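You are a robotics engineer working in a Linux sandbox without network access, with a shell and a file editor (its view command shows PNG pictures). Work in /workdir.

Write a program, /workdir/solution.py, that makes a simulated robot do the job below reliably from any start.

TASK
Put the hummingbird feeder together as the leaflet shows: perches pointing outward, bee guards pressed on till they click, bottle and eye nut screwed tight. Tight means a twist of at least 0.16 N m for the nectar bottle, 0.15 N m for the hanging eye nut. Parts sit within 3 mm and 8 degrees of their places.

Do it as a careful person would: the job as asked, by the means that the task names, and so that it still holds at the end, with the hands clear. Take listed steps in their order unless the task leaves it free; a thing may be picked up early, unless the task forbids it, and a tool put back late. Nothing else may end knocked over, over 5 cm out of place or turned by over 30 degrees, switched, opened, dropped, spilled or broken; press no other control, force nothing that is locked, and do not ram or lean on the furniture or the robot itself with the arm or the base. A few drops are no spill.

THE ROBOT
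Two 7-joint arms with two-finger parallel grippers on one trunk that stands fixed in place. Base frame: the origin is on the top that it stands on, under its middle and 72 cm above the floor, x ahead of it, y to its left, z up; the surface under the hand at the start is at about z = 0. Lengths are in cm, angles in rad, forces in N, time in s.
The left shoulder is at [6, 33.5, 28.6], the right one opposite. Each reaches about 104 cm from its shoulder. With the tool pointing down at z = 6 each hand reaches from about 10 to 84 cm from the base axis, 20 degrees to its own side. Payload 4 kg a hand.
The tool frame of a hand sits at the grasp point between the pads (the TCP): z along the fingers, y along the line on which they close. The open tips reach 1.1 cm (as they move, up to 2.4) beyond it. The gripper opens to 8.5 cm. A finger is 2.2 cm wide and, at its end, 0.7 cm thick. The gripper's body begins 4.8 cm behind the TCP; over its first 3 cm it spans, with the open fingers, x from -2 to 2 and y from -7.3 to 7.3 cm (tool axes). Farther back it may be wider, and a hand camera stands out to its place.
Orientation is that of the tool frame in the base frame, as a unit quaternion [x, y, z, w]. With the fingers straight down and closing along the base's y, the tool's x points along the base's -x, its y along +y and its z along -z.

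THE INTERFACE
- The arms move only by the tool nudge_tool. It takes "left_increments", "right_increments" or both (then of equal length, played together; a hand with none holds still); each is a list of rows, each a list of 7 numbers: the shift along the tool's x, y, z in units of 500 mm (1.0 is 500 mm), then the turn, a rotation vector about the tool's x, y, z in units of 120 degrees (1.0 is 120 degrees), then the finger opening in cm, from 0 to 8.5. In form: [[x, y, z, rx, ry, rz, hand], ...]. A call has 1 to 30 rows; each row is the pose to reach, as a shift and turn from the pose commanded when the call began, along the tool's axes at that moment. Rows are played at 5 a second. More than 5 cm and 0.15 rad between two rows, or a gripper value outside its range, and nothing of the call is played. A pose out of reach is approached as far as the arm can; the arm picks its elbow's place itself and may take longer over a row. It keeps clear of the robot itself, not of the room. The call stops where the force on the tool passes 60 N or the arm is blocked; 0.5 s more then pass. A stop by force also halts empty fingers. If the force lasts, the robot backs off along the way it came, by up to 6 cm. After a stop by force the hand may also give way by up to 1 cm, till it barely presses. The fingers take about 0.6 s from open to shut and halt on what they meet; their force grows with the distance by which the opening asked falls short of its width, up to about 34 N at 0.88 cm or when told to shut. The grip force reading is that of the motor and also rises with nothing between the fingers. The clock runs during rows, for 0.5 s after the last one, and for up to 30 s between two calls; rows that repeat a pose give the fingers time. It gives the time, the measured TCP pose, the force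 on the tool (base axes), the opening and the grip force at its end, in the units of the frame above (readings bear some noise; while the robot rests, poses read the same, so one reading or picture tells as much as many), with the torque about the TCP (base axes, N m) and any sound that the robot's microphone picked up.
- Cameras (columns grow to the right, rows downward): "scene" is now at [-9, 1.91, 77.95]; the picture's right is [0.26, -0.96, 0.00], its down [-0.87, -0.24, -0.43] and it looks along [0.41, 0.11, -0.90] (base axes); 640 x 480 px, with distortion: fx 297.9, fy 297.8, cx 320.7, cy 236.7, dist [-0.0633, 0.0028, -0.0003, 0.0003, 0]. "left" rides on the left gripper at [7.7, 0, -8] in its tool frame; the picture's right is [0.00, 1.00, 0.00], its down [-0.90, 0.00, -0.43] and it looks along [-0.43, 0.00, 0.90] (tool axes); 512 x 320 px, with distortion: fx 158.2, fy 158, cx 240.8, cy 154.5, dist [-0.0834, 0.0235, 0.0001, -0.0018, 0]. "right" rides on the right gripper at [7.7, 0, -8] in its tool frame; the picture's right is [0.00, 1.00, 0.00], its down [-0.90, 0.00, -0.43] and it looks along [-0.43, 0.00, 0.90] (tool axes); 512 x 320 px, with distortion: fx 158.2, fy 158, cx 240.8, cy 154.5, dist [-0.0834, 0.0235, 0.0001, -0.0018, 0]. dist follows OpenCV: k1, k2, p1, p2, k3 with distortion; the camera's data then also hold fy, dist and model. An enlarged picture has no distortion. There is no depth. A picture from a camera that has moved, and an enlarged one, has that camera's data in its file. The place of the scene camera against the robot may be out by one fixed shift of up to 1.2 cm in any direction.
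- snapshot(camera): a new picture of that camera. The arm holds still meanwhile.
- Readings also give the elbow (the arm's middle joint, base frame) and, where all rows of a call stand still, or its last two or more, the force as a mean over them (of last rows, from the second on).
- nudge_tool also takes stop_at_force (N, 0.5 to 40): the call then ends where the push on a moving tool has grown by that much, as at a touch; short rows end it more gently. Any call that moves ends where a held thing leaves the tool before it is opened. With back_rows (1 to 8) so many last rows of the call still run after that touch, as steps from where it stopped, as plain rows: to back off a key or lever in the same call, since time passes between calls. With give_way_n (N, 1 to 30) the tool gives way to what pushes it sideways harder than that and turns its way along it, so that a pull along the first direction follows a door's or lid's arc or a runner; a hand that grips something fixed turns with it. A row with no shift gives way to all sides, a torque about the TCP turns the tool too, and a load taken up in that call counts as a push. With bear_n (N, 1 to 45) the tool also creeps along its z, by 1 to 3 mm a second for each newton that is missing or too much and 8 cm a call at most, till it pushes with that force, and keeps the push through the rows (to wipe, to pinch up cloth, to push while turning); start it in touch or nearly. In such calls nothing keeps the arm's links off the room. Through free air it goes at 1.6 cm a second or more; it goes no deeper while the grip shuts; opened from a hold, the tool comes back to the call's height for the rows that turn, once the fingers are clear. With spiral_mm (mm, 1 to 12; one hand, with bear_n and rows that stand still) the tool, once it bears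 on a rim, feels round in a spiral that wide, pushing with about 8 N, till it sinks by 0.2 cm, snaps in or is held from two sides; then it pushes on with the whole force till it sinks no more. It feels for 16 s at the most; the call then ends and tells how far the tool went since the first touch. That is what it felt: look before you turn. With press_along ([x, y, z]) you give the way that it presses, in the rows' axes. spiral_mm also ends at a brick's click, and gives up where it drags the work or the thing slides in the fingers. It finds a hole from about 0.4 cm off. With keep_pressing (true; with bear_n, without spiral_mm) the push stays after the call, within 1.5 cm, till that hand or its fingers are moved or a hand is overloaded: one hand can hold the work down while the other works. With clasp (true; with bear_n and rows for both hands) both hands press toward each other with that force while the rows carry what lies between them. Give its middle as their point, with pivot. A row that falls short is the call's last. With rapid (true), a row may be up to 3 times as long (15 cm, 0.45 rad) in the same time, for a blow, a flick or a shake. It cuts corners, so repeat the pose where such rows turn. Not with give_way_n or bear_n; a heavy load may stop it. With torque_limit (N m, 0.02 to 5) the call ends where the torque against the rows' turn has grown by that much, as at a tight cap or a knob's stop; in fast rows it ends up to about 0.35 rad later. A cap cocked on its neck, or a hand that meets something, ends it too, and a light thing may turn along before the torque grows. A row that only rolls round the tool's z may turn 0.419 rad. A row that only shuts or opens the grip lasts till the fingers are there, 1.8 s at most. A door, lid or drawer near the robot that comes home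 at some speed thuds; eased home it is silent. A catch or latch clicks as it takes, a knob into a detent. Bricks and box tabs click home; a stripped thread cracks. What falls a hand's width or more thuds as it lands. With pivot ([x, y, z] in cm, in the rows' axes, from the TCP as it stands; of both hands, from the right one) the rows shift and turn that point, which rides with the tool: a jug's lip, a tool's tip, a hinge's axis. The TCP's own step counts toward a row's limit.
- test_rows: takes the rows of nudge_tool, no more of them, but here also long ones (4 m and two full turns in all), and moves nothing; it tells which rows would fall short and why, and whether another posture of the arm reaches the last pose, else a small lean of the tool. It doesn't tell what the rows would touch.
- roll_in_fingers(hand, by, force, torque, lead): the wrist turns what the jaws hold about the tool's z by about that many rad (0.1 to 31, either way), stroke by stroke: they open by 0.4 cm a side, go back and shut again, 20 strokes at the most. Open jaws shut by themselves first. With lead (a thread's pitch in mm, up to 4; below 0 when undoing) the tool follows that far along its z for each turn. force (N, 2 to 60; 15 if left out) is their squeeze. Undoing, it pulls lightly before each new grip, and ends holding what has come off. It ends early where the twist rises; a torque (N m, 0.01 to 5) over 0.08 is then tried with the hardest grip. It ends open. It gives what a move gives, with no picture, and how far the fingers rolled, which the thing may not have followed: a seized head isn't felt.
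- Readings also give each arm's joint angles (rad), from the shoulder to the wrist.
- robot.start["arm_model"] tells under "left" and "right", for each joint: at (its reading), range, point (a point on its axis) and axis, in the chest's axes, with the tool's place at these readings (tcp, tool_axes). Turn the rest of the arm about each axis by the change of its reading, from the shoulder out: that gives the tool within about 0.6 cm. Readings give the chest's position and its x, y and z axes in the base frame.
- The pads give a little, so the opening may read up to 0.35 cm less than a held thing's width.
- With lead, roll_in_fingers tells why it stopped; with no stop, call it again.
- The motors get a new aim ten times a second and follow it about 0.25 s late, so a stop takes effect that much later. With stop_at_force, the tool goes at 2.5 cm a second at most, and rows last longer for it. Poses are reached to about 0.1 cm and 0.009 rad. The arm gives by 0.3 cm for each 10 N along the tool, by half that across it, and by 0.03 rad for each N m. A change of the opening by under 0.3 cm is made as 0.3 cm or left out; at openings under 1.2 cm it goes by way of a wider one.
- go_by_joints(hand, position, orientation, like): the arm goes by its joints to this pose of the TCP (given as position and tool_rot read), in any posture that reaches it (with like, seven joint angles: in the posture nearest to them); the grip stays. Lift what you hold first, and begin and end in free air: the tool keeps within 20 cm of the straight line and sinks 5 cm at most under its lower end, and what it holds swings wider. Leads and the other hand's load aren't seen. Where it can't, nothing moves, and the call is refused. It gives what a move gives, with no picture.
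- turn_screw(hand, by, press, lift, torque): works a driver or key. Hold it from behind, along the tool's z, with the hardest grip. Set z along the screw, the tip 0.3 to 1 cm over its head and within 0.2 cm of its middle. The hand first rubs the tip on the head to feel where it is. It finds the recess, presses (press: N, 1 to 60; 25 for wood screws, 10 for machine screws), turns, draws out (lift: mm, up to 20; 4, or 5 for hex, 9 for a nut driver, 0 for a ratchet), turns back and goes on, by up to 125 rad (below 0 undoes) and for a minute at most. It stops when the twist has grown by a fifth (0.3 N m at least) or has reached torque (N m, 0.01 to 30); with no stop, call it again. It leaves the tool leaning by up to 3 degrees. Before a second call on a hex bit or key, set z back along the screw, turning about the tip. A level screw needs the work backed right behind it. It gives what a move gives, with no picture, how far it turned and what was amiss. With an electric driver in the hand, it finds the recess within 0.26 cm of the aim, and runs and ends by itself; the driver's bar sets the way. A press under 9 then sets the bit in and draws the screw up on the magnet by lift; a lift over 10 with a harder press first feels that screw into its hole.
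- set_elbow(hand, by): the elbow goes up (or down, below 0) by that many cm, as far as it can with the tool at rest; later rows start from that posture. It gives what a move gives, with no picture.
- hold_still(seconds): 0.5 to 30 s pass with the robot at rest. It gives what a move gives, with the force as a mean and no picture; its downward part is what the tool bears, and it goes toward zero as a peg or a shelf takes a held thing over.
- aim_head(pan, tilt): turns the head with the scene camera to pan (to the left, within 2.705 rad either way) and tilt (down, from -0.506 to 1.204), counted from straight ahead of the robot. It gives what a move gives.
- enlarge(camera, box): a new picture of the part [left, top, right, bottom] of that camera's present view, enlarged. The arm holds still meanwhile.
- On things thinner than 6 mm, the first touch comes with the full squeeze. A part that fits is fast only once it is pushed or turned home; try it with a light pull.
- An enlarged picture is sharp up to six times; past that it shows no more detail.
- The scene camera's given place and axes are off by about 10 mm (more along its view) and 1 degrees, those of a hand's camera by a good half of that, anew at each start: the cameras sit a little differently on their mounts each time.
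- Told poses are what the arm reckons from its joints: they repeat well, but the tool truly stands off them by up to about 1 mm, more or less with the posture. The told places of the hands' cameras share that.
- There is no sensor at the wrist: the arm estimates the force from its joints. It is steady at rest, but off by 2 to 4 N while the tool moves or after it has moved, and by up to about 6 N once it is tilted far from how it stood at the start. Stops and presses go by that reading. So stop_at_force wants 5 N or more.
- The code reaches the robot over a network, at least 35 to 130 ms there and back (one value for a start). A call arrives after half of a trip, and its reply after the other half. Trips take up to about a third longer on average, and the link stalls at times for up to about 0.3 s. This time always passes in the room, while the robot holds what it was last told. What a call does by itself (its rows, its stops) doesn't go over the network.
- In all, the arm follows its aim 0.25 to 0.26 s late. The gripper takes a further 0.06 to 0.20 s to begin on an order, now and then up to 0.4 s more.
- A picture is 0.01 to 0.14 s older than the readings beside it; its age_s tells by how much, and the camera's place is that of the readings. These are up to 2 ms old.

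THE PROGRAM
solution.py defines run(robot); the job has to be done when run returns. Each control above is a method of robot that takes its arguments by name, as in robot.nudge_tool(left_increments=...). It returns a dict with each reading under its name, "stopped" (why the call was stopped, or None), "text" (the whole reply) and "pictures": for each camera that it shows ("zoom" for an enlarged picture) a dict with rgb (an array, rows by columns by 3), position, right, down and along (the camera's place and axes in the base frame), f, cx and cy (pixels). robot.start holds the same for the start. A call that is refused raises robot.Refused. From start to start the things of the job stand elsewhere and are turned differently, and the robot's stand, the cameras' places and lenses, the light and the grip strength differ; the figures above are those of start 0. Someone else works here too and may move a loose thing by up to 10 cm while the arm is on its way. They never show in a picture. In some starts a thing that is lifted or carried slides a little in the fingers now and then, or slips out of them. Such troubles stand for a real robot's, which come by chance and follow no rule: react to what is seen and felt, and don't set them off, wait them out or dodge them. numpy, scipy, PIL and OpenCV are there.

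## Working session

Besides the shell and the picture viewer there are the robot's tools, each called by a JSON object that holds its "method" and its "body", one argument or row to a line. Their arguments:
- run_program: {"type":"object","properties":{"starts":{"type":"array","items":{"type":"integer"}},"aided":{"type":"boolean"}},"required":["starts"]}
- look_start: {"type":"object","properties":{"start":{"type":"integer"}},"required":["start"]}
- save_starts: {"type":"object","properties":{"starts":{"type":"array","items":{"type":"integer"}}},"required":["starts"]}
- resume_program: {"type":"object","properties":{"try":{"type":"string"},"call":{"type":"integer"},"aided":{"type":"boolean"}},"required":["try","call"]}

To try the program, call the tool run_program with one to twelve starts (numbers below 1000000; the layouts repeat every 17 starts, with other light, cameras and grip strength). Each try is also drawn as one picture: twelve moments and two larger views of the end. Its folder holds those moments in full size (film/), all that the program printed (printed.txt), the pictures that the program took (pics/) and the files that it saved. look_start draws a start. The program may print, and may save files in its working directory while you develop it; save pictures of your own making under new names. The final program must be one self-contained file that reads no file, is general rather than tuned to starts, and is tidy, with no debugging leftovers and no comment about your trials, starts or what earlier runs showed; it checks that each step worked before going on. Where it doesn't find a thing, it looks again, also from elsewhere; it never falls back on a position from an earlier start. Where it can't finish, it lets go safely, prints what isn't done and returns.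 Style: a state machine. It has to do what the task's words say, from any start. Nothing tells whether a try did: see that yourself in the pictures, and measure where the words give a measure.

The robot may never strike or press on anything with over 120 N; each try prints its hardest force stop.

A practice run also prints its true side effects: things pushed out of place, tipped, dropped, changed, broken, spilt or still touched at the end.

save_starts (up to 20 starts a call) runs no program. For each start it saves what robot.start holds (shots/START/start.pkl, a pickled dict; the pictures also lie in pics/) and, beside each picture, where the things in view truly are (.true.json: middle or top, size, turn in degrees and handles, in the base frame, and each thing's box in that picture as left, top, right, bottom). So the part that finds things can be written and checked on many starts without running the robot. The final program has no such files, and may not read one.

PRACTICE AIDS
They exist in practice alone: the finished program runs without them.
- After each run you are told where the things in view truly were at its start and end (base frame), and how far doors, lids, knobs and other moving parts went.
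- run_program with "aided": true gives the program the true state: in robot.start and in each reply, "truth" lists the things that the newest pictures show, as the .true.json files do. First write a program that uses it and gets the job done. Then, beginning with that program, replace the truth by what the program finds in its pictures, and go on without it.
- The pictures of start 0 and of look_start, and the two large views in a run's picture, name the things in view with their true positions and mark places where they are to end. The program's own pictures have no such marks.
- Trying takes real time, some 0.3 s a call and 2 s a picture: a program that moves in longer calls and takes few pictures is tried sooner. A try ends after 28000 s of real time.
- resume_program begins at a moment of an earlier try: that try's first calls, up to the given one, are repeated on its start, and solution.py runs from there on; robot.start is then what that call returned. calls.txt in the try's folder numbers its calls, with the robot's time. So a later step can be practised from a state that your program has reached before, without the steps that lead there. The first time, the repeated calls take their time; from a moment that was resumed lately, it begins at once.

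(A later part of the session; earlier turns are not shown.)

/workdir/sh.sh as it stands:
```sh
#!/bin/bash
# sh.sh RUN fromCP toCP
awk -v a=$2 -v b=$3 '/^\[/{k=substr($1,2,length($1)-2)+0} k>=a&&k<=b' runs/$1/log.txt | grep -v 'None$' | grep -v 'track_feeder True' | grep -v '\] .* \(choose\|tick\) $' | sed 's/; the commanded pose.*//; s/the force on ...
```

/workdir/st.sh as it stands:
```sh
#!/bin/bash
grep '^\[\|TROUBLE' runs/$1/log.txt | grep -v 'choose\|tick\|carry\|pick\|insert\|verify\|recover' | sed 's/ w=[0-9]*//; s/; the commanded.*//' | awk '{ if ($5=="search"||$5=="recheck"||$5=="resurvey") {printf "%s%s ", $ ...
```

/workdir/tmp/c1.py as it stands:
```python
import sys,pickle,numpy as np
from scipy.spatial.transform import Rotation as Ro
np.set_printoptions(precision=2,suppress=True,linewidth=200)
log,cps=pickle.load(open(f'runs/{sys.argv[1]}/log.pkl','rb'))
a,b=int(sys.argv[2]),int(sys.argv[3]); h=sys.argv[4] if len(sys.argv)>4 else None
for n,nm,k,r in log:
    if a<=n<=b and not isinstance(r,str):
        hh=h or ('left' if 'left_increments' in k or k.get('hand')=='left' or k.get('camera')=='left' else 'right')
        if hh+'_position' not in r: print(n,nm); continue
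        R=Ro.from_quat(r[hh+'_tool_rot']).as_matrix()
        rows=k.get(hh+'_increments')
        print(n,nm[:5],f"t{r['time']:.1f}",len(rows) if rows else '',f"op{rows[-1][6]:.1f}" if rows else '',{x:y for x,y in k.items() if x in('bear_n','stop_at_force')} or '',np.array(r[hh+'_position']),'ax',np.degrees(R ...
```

View /workdir/tmp/a.png

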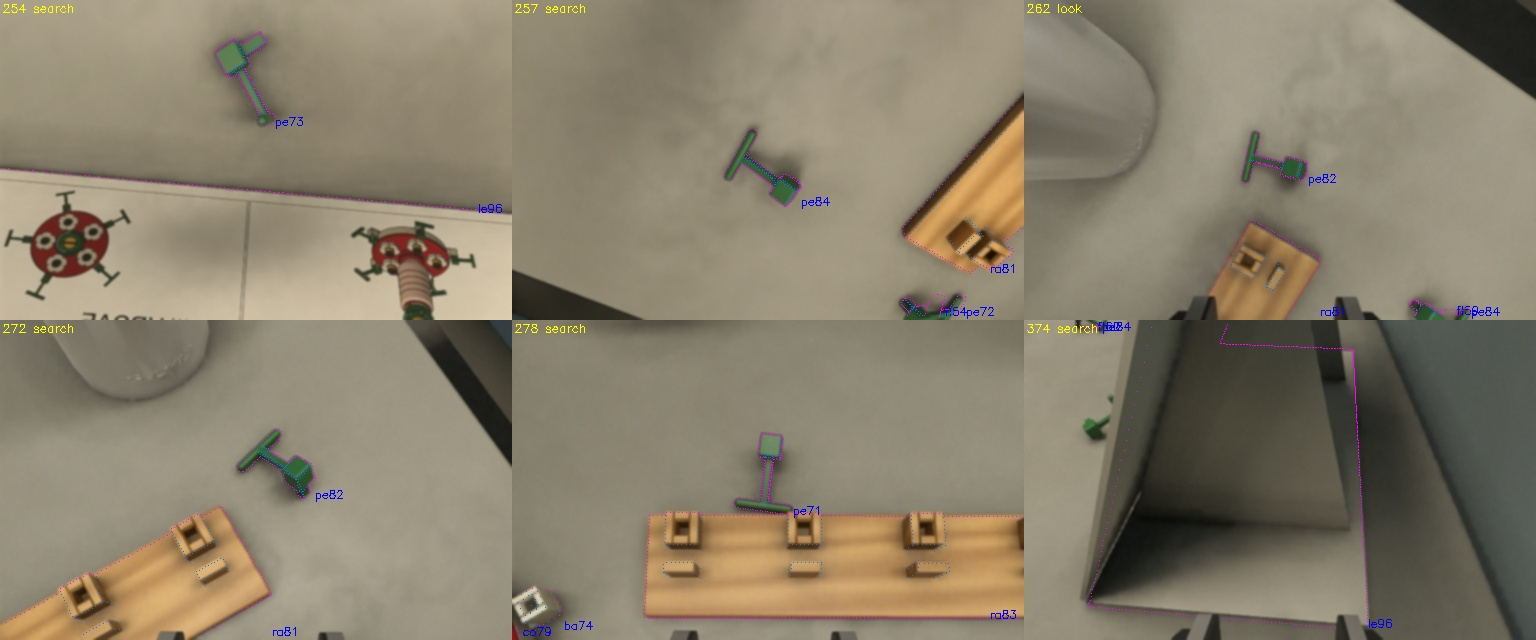

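View /workdir/tmp/b.png

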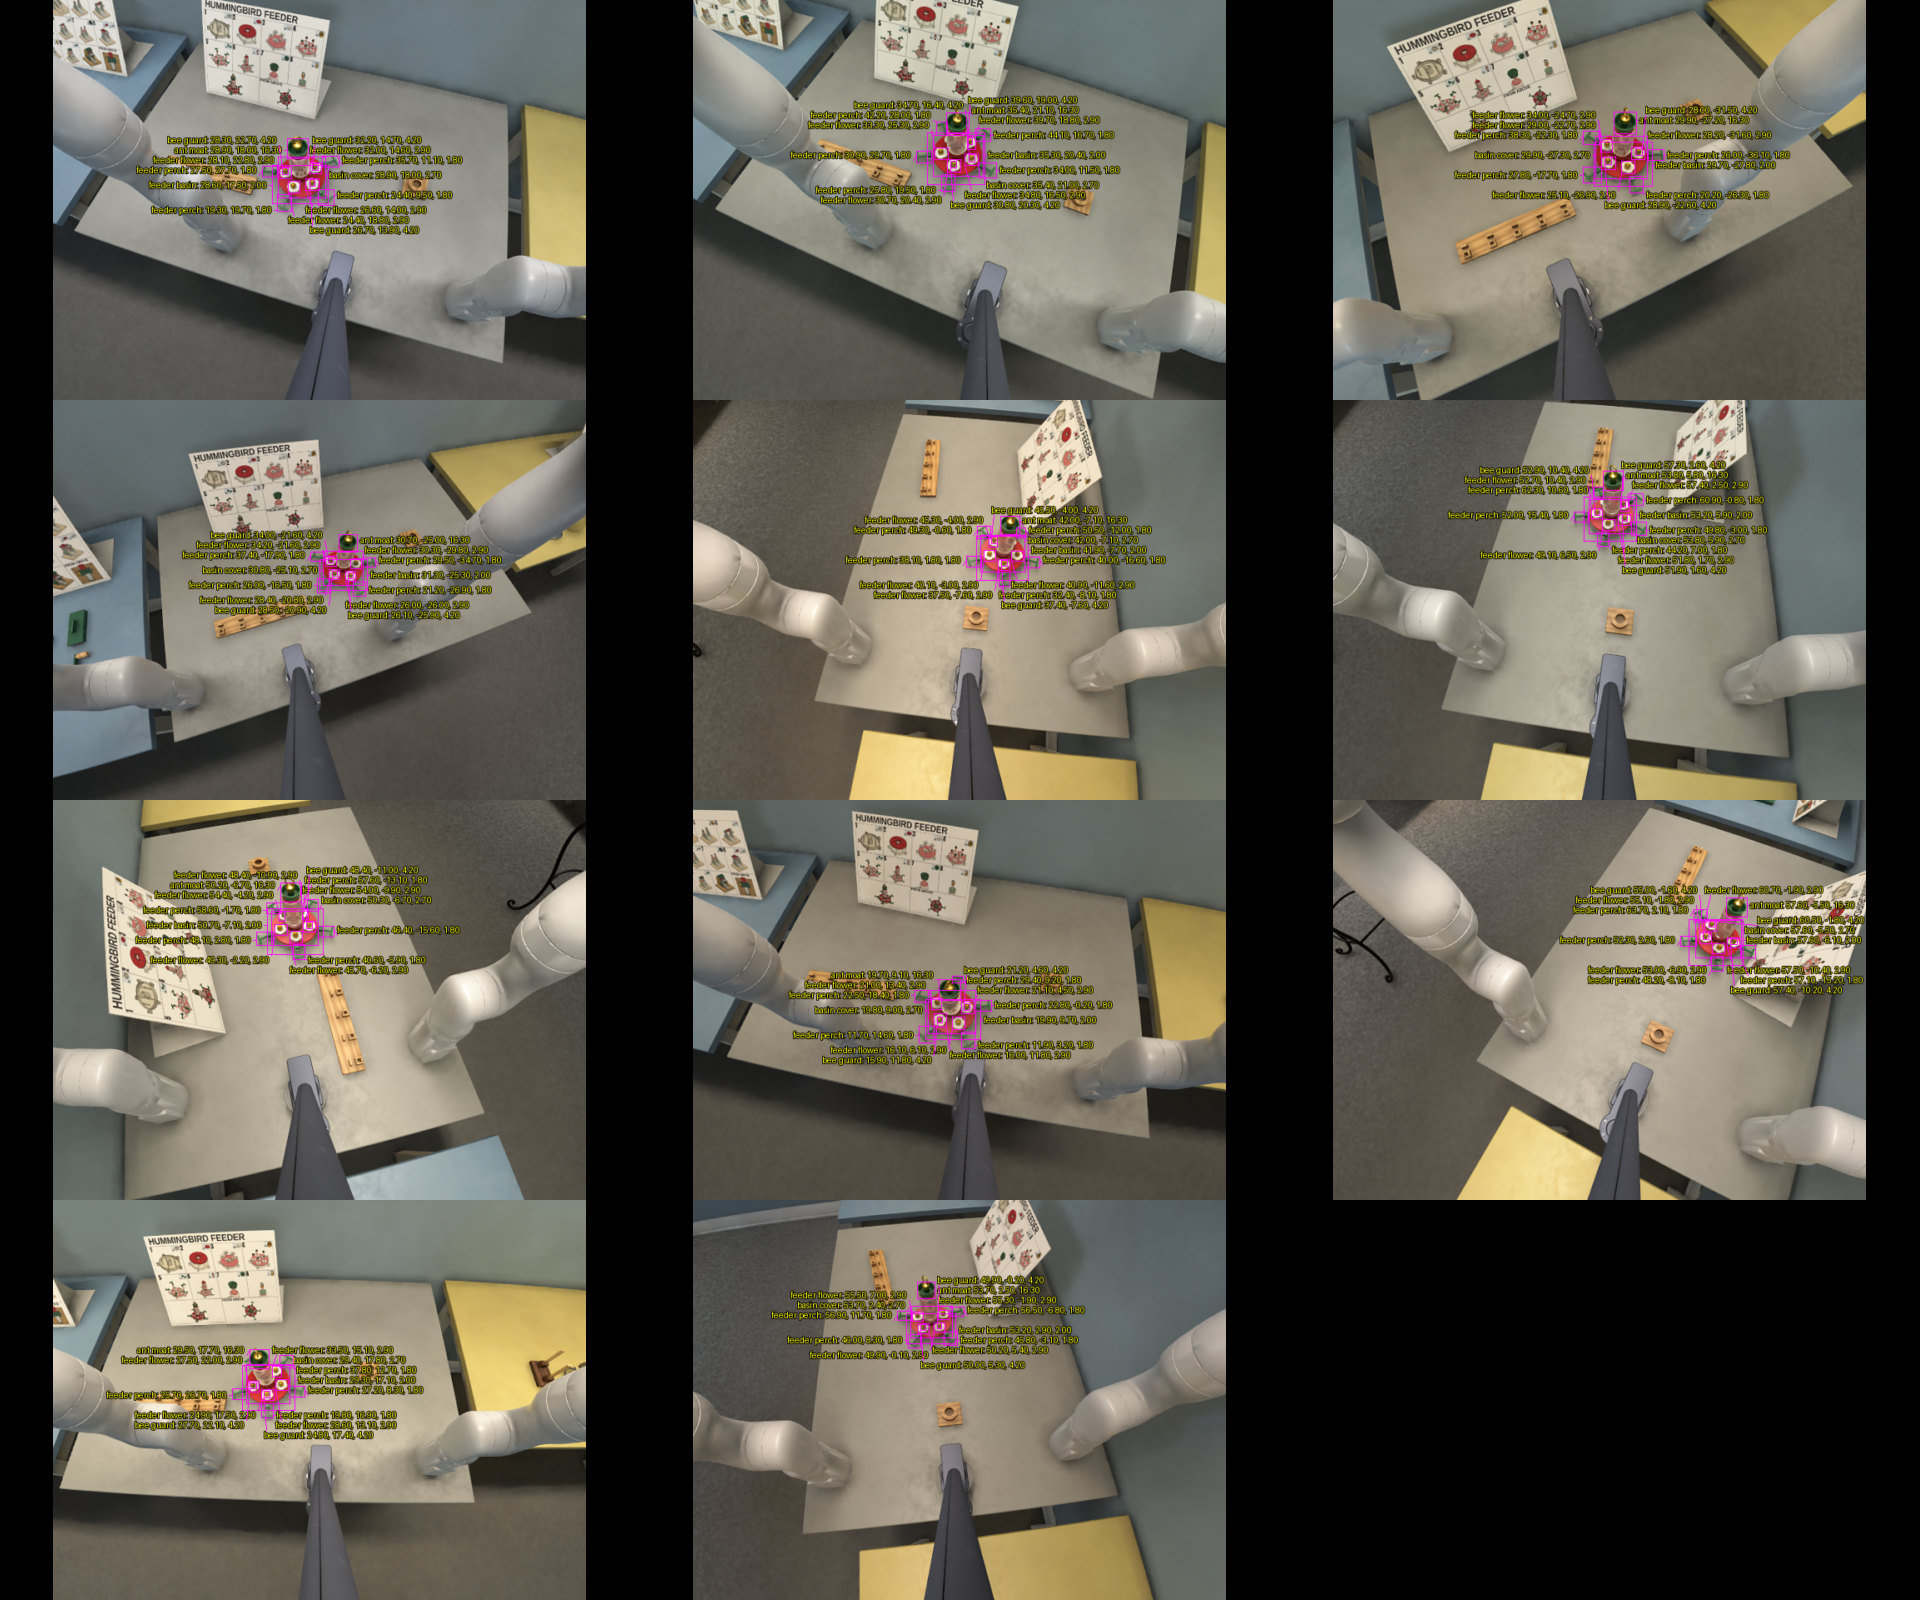

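```bash
cd /workdir && for s in 68 73 83; do echo == $s; ./st.sh 017_start$s 130 | awk '/eye nut/{f=1} f' | head -40; done; grep -n "TROUBLE" -B6 runs/017_start73/log.txt | head -30 | cut -c1-170
```

```text
== 68
[191] #767 t=1468 cpu=300 look eye nut [36.88 -2.59  1.48] tilt 109 s 0.75
[192] #772 t=1477 cpu=302 make_plan eye nut [36.9  -2.54  1.5 ] tilt 108 s 0.84
TROUBLE the grip on the eye nut is not as planned
[196] #781 t=1500 cpu=306 look eye nut [36.95 -2.54  1.57] tilt 110 s 0.80
[198] #784 t=1505 cpu=307 look eye nut [35.73 -1.15  1.48] tilt 109 s 0.63
[199] #788 t=1508 cpu=309 make_plan eye nut [35.61 -1.15  1.46] tilt 109 s 0.79
TROUBLE the grip on the eye nut is not as planned
[203] #797 t=1524 cpu=311 look eye nut [35.69 -1.18  1.53] tilt 110 s 0.74
[204] #801 t=1534 cpu=313 make_plan eye nut [34.58 -0.48  1.46] tilt 108 s 0.87
[207] #817 t=1573 cpu=316 set_down 
[209] #821 t=1580 cpu=316 look eye nut [50.12 -2.83  0.  ] tilt 0 s 0.73
[210] #825 t=1584 cpu=318 make_plan eye nut [49.9  -2.91  0.03] tilt 0 s 0.83
[215] #852 t=1630 cpu=326 screw 
[218] #941 t=1836 cpu=340 inspect 
[220] #959 t=1859 cpu=350 finish 
[221] #961 t=1867 cpu=350 end 
== 73
[249] #969 t=2001 cpu=478 look eye nut [ 49.89 -33.41   1.4 ] tilt 109 s 0.75
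[250] #973 t=2009 cpu=480 make_plan eye nut [ 50.15 -33.58   1.48] tilt 110 s 0.84
TROUBLE the grip on the eye nut is not as planned
[254] #983 t=2031 cpu=483 look eye nut [ 49.99 -33.8    1.42] tilt 109 s 0.73
[256]searc [258]searc [260]searc [262]resur 
[264] #1008 t=2059 cpu=490 look eye nut [ 48.76 -35.08   1.48] tilt 109 s 0.54
[265] #1012 t=2078 cpu=492 make_plan eye nut [ 49.07 -35.46   1.47] tilt 110 s 0.79
TROUBLE the grip on the eye nut is not as planned
[269] #1022 t=2101 cpu=495 look eye nut [ 49.26 -35.54   1.42] tilt 109 s 0.74
[271] #1025 t=2103 cpu=496 look eye nut [ 45.64 -34.73   1.48] tilt 109 s 0.59
[272] #1029 t=2111 cpu=497 make_plan eye nut [ 45.59 -35.02   1.48] tilt 110 s 0.84
TROUBLE the right arm was stopped on its way: stopped (right hand): the held thing left the tool
[277] #1043 t=2140 cpu=501 look eye nut [ 39.88 -37.47   0.  ] tilt 0 s 0.65
[278] #1047 t=2143 cpu=503 make_plan eye nut [ 40.88 -37.15   1.47] tilt 110 s 0.82
[281] #1059 t=2162 cpu=505 set_down 
[283] #1063 t=2169 cpu=505 look eye nut [39.83 -5.4   1.48] tilt 109 s 0.73
[284] #1067 t=2172 cpu=506 make_plan eye nut [39.9  -5.52  1.48] tilt 110 s 0.77
[287] #1082 t=2210 cpu=508 set_down 
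[289] #1086 t=2218 cpu=509 look eye nut [32.05 -3.02  0.  ] tilt 0 s 0.76
[290] #1090 t=2222 cpu=511 make_plan eye nut [31.73 -2.94 -0.01] tilt 0 s 0.85
TROUBLE the eye nut slipped out of the fingers
[295] #1103 t=2244 cpu=513 look eye nut [31.54 -2.96  0.  ] tilt 0 s 0.68
[296] #1107 t=2248 cpu=514 make_plan eye nut [31.54 -2.97 -0.02] tilt 0 s 0.82
[299] #1120 t=2268 cpu=518 replan 
[303] #1139 t=2298 cpu=525 screw 
[306] #1226 t=2497 cpu=532 inspect 
[308] #1244 t=2521 cpu=543 finish 
[309] #1246 t=2530 cpu=543 end 
== 83
[232] #941 t=1762 cpu=382 look eye nut [ 47.55 -21.53   1.44] tilt 109 s 0.81
[233] #946 t=1770 cpu=384 make_plan eye nut [ 47.61 -21.53   1.48] tilt 110 s 0.86
[236] #961 t=1806 cpu=389 set_down 
[238] #965 t=1813 cpu=389 look eye nut [50.08 -9.03  0.  ] tilt 0 s 0.84
[240] #968 t=1818 cpu=390 look eye nut [49.23 -8.96 -0.04] tilt 0 s 0.75
[241] #974 t=1831 cpu=392 make_plan eye nut [49.19 -8.91 -0.03] tilt 0 s 0.80
TROUBLE the eye nut slipped out of the fingers
[246] #987 t=1850 cpu=394 look eye nut [49.2  -9.01  0.  ] tilt 0 s 0.66
[247] #991 t=1854 cpu=395 make_plan eye nut [49.05 -8.96 -0.03] tilt 0 s 0.83
TROUBLE the eye nut slipped out of the fingers
[252] #1004 t=1871 cpu=397 look eye nut [49.01 -9.06  0.  ] tilt 0 s 0.69
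[253] #1008 t=1874 cpu=399 make_plan eye nut [48.99 -9.04 -0.03] tilt 0 s 0.68
TROUBLE the eye nut slipped out of the fingers
[258] #1021 t=1891 cpu=401 look eye nut [48.65 -8.5   0.  ] tilt 0 s 0.68
[259] #1025 t=1894 cpu=402 make_plan eye nut [48.69 -8.49 -0.03] tilt 0 s 0.87
TROUBLE the right arm was stopped on its way: stopped (right hand): the held thing left the tool
[264] #1039 t=1914 cpu=405 look eye nut [34.69  6.91  1.48] tilt 109 s 0.56
[265] #1043 t=1917 cpu=406 make_plan eye nut [34.36  6.82  1.46] tilt 109 s 0.72
[268] #1059 t=1954 cpu=409 set_down 
[270] #1063 t=1961 cpu=409 look eye nut [38.02 -6.    0.  ] tilt 0 s 0.70
[271] #1067 t=1966 cpu=411 make_plan eye nut [37.89 -6.06 -0.03] tilt 0 s 0.77
[276] #1096 t=2020 cpu=418 screw 
[279] #1184 t=2212 cpu=425 inspect 
[281] #1202 t=2232 cpu=432 finish 
[282] #1203 t=2237 cpu=432 end 
1-[0] #0 t=0 cpu=2 w=0 survey 
2-[1] #12 t=8 cpu=13 w=62 calibrate 
3:TROUBLE the views of the basin do not agree
--
207-  REFUSED go_by_joints it found no way there; nothing moved
208-   386 nudge_tool  {'left hand out of reach, approached as far as the arm can': "row 24 (row 24: the arm would meet the robot's body; short by 0.8 cm and 0.017 rad)"}
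209-  REFUSED go_by_joints it found no way there; nothing moved
210-   387 nudge_tool  {'left hand out of reach, approached as far as the arm can': "row 3 (row 3: the arm would meet the robot's body; short by 0.4 cm and 0.017 rad)"}
211-  REFUSED go_by_joints it found no way there; nothing moved
212-   388 nudge_tool  {'left hand out of reach, approached as far as the arm can': "row 2 (row 2: the arm would meet the robot's body; short by 0.4 cm and 0.0 rad)"}
213:TROUBLE the left arm finds no way to its goal
--
346-[165] #625 t=1278 cpu=336 w=2532 make_plan perch [ 12.47 -13.27   1.24] tilt 23 s 0.82
347-   transfer left seat 0  1.28 lean 13>10 w 1.3 open 3.1 3.1 to [ 28.38 -34.39   1.85] tilt 0
348-[166] #625 t=1278 cpu=337 w=2534 pick 
349-   629 track True [-0.04 -0.07  0.    0.23  0.23  0.13] z 0.04 s 0.82
350-[167] #633 t=1294 cpu=338 w=2553 carry 
351-   635 go_by_joints stopped (left hand): the held thing left the tool; the commanded pose is now the measured one {'heard': 'thud', 'stopped (left hand)': 'the held t
352:TROUBLE the left arm was stopped on its way: stopped (left hand): the held thing left the tool; the commanded pose is now the measured one
--
397-[193] #729 t=1480 cpu=386 w=2932 make_plan perch [36.69 -0.47  1.3 ] tilt 23 s 0.80
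398-   transfer left seat 0  1.19 lean 23>0 w 1.3 open 3.1 3.1 to [ 28.45 -34.52   1.76] tilt 0
399-[194] #729 t=1480 cpu=387 w=2933 pick 
400-   733 track True [ 0.12 -0.04  0.02  0.34  0.81 -0.12] z 0.13 s 0.76
401-[195] #737 t=1496 cpu=388 w=2954 carry 
402-   739 go_by_joints stopped (left hand): the held thing left the tool; the commanded pose is now the measured one {'stopped (left hand)': 'the held thing left the too
403:TROUBLE the left arm was stopped on its way: stopped (left hand): the held thing left the tool; the commanded pose is now the measured one
--
459-   820 track True [ 0.01  0.07  0.11 -0.27  0.64  0.05] z -0.05 s 0.52
460-[221] #824 t=1687 cpu=427 w=3265 carry 
```

```bash
cd /workdir && ./sh.sh 017_start68 192 207 170; python tmp/c1.py 017_start68 773 779; ./sh.sh 017_start83 241 262 170;  python tmp/c1.py 017_start83 975 985; grep -n "NUT" -B1 -A6 src/c_parts.py | sed -n 1,60p
```

```text
[192] #772 t=1477 cpu=302 make_plan eye nut [36.9  -2.54  1.5 ] tilt 108 s 0.84
   transfer left aside 0  1.11 lean 38>70 w 2.87 open 4.7 4.7 to [47.  3.  0.] tilt 0
[193] #772 t=1477 cpu=305 pick 
   776 track True [0.05 0.   0.07 1.65 0.67 0.18] z 0.04 s 0.80
TROUBLE the grip on the eye nut is not as planned
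[194] #781 t=1500 cpu=306 recover 
[196] #781 t=1500 cpu=306 look eye nut [36.95 -2.54  1.57] tilt 110 s 0.80
[198] #784 t=1505 cpu=307 look eye nut [35.73 -1.15  1.48] tilt 109 s 0.63
[199] #788 t=1508 cpu=309 make_plan eye nut [35.61 -1.15  1.46] tilt 109 s 0.79
   transfer left aside 0  1.21 lean 39>70 w 2.87 open 4.7 4.7 to [47.  3.  0.] tilt 0
[200] #788 t=1508 cpu=310 pick 
   792 track True [ 0.08 -0.03  0.08  3.8  -4.06 -1.93] z 0.00 s 0.74
TROUBLE the grip on the eye nut is not as planned
[201] #797 t=1524 cpu=311 recover 
[203] #797 t=1524 cpu=311 look eye nut [35.69 -1.18  1.53] tilt 110 s 0.74
[204] #801 t=1534 cpu=313 make_plan eye nut [34.58 -0.48  1.46] tilt 108 s 0.87
   transfer right aside 0  1.18 lean 69>40 w 2.37 open 4.2 4.2 to [50.  -3.   0.7] tilt 0
[205] #801 t=1534 cpu=315 pick 
   807 track True [ 0.03  0.27 -0.    0.38 -0.28  0.07] z -0.00 s 0.87
[206] #811 t=1562 cpu=315 carry 
   817 measure_load True [-0.05  0.18  0.01 -0.64 -0.13  0.01] s 0.73 w 2.35 y 0.18
[207] #817 t=1573 cpu=316 set_down 
773 nudge t1483.3 1 op4.7  [37.11 -4.41 16.43] ax [-0.06 -9.77] F [-1.6  1.   1. ] T [-0.05 -0.09  0.07] w 4.64 
774 go_by t1491.9    [37.58 -8.97  6.64] ax [-3.35 35.46] F [-1.   0.9  0.3] T [-0.17  0.04 -0.04] w 4.64 
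775 hold_ t1493.0    [ 47.33 -32.77  67.15] ax [38.87  0.09] F [ 4.2  0.6 -0.4] T [-0.09  0.38 -0.33] w 3.13 
776 enlarge
777 nudge t1494.3 2 op4.7  [37.48 -7.5   4.76] ax [-4.38 36.58] F [-1.8 -0.8  0.7] T [-0.01 -0.2  -0.08] w 4.64 
778 nudge t1496.7 9 op4.7 {'stop_at_force': 9} [37.27 -5.98  2.68] ax [-4.24 36.54] F [-0.7  0.   0.3] T [ 0.01 -0.12  0.06] w 4.64 
779 nudge t1498.0 1 op0.0  [37.31 -5.93  2.66] ax [-4.38 36.58] F [-0.5  0.3  1. ] T [-0.15 -0.11 -0.01] w 0.0 
[241] #974 t=1831 cpu=392 make_plan eye nut [49.19 -8.91 -0.03] tilt 0 s 0.80
   transfer right seat 0  0.75 lean 0>1 w 0.47 open 2.3 2.3 to [20.18  8.62 17.28] tilt 1
[242] #974 t=1831 cpu=392 pick 
   978 track True [ 0.   -0.11  0.01  0.28  0.16 -0.28] z -0.03 s 0.86
   982 nudge_tool stopped in row 4 (right hand): the held thing left the tool
[243] #982 t=1845 cpu=393 carry 
TROUBLE the eye nut slipped out of the fingers
[244] #982 t=1845 cpu=393 recover 
[246] #987 t=1850 cpu=394 look eye nut [49.2  -9.01  0.  ] tilt 0 s 0.66
[247] #991 t=1854 cpu=395 make_plan eye nut [49.05 -8.96 -0.03] tilt 0 s 0.83
   transfer right seat 0  0.51 lean 0>1 w 0.47 open 2.3 2.3 to [20.18  8.62 17.28] tilt 1
[248] #991 t=1854 cpu=396 pick 
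   995 track True [-0.01 -0.04  0.01  0.43 -0.07 -0.72] z -0.03 s 0.88
[249] #999 t=1865 cpu=396 carry 
TROUBLE the eye nut slipped out of the fingers
[250] #999 t=1865 cpu=396 recover 
[252] #1004 t=1871 cpu=397 look eye nut [49.01 -9.06  0.  ] tilt 0 s 0.69
[253] #1008 t=1874 cpu=399 make_plan eye nut [48.99 -9.04 -0.03] tilt 0 s 0.68
   transfer right seat 0  0.62 lean 0>1 w 0.47 open 2.3 2.3 to [20.18  8.62 17.28] tilt 1
[254] #1008 t=1874 cpu=399 pick 
   1012 track True [ 0.   -0.04 -0.    1.05 -0.05 -0.89] z -0.06 s 0.60
   1016 nudge_tool stopped in row 4 (right hand): the held thing left the tool
[255] #1016 t=1885 cpu=400 carry 
TROUBLE the eye nut slipped out of the fingers
[256] #1016 t=1885 cpu=400 recover 
[258] #1021 t=1891 cpu=401 look eye nut [48.65 -8.5   0.  ] tilt 0 s 0.68
[259] #1025 t=1894 cpu=402 make_plan eye nut [48.69 -8.49 -0.03] tilt 0 s 0.87
   transfer right seat 0  0.65 lean 0>1 w 0.47 open 2.3 2.3 to [20.18  8.62 17.28] tilt 1
[260] #1025 t=1894 cpu=403 pick 
   1029 track True [-0.03 -0.06  0.    0.34 -0.35 -0.62] z -0.04 s 0.85
[261] #1033 t=1906 cpu=403 carry 
   1034 go_by_joints stopped (right hand): the held thing left the tool
TROUBLE the right arm was stopped on its way: stopped (right hand): the held thing left the tool
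[262] #1034 t=1908 cpu=403 recover 
975 nudge t1834.1 1 op2.3  [ 46.62 -13.59  16.78] ax [14.45 24.74] F [ 0.4  0.3 -0.7] T [-0.06  0.01  0.07] w 2.24 
976 go_by t1837.7    [49.25 -8.9   8.88] ax [-0.16 -0.  ] F [-0.6 -0.3 -0.3] T [-0.03 -0.06  0.24] w 2.28 
977 hold_ t1838.7    [49.24 -8.92  8.88] ax [-0.16 -0.  ] F [-0.5 -0.1  0. ] T [-0.03 -0.04  0.22] w 2.28 
978 enlarge
979 nudge t1839.8 2 op2.3  [49.15 -9.08  6.48] ax [-0.    0.16] F [-0.8 -0.7 -0.4] T [ 0.14 -0.22  0.2 ] w 2.28 
980 nudge t1842.2 9 op2.3 {'stop_at_force': 9} [49.18 -9.05  3.86] ax [-0.09  0.57] F [-0.9 -0.7 -0.5] T [ 0.02 -0.35  0.23] w 2.28 
981 nudge t1843.3 1 op0.0  [49.2  -9.04  3.91] ax [-0.01  0.65] F [-1.   0.2  0.4] T [-0.07 -0.44  0.16] w 0.47 
982 nudge t1844.7 4 op0.0  [49.26 -8.97  9.92] ax [-0.01  0.65] F [-0.5 -1.1 -1.2] T [ 0.05 -0.11 -0.09] w 0.0 stopped in row 4 (right hand):
983 nudge t1845.7 1 op1.5  [49.26 -8.98  9.9 ] ax [-0.01  0.65] F [-0.5 -1.2 -1.3] T [ 0.07 -0.11 -0.11] w 1.48 
984 nudge t1847.8 3 op1.5 {'stop_at_force': 10} [49.24 -9.02 13.87] ax [-0.01  0.65] F [-1.5  0.2 -1.9] T [-0.06 -0.27 -0.11] w 1.48 
985 go_by t1849.3    [49.31 -8.85 16.77] ax [0.06 9.93] F [-1.7 -1.7 -1.9] T [ 0.27 -0.48  0.04] w 1.48 
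178-MOAT.paints.append(("white", MOAT.solid))
179:NUT = Kind("eye nut", nut_meshes(), "gold", period=PI, rests=((0, 0), (109, 0)), leans=TUMBLED, drops=(0, 12, 24),
180-           grips=nut_grips(), spacing=0.15)
181-RACK = Kind("rack", rack_meshes(), "wood", inner=0.5, spacing=0.35)
182-STAND = Kind("stand", [block((-3.55, 3.55), (-3.55, 3.55), (0, 1.1)), pipe(1.3, 2.4, 0.5, 2.75)], "wood",
183-             period=PI / 2, inner=0.5, spacing=0.3)
184-SHEET = turn(Y * PI / 6)
185-LEAFLET = Kind("leaflet", [placed(SHEET, block((0, 0.3), (-21.2, 21.2), (0, 30.3))),
--
189-TABLE = Kind("table", [block(*np.outer(TABLE_SIZE, [-0.5, 0.5]), (-0.05, 0))], period=PI, inner=0.0, spacing=10)
190:PARTS = (COVER, FLOWER, GUARD, PERCH, BOTTLE, MOAT, NUT)
191-SEE_THROUGH = (BOTTLE, MOAT)
192-DECKS = {COVER: 0.35, RACK: 1.1, STAND: 1.1}
193:BY_SIZE = (COVER, BOTTLE, RACK, STAND, MOAT, FLOWER, PERCH, NUT, GUARD)
```

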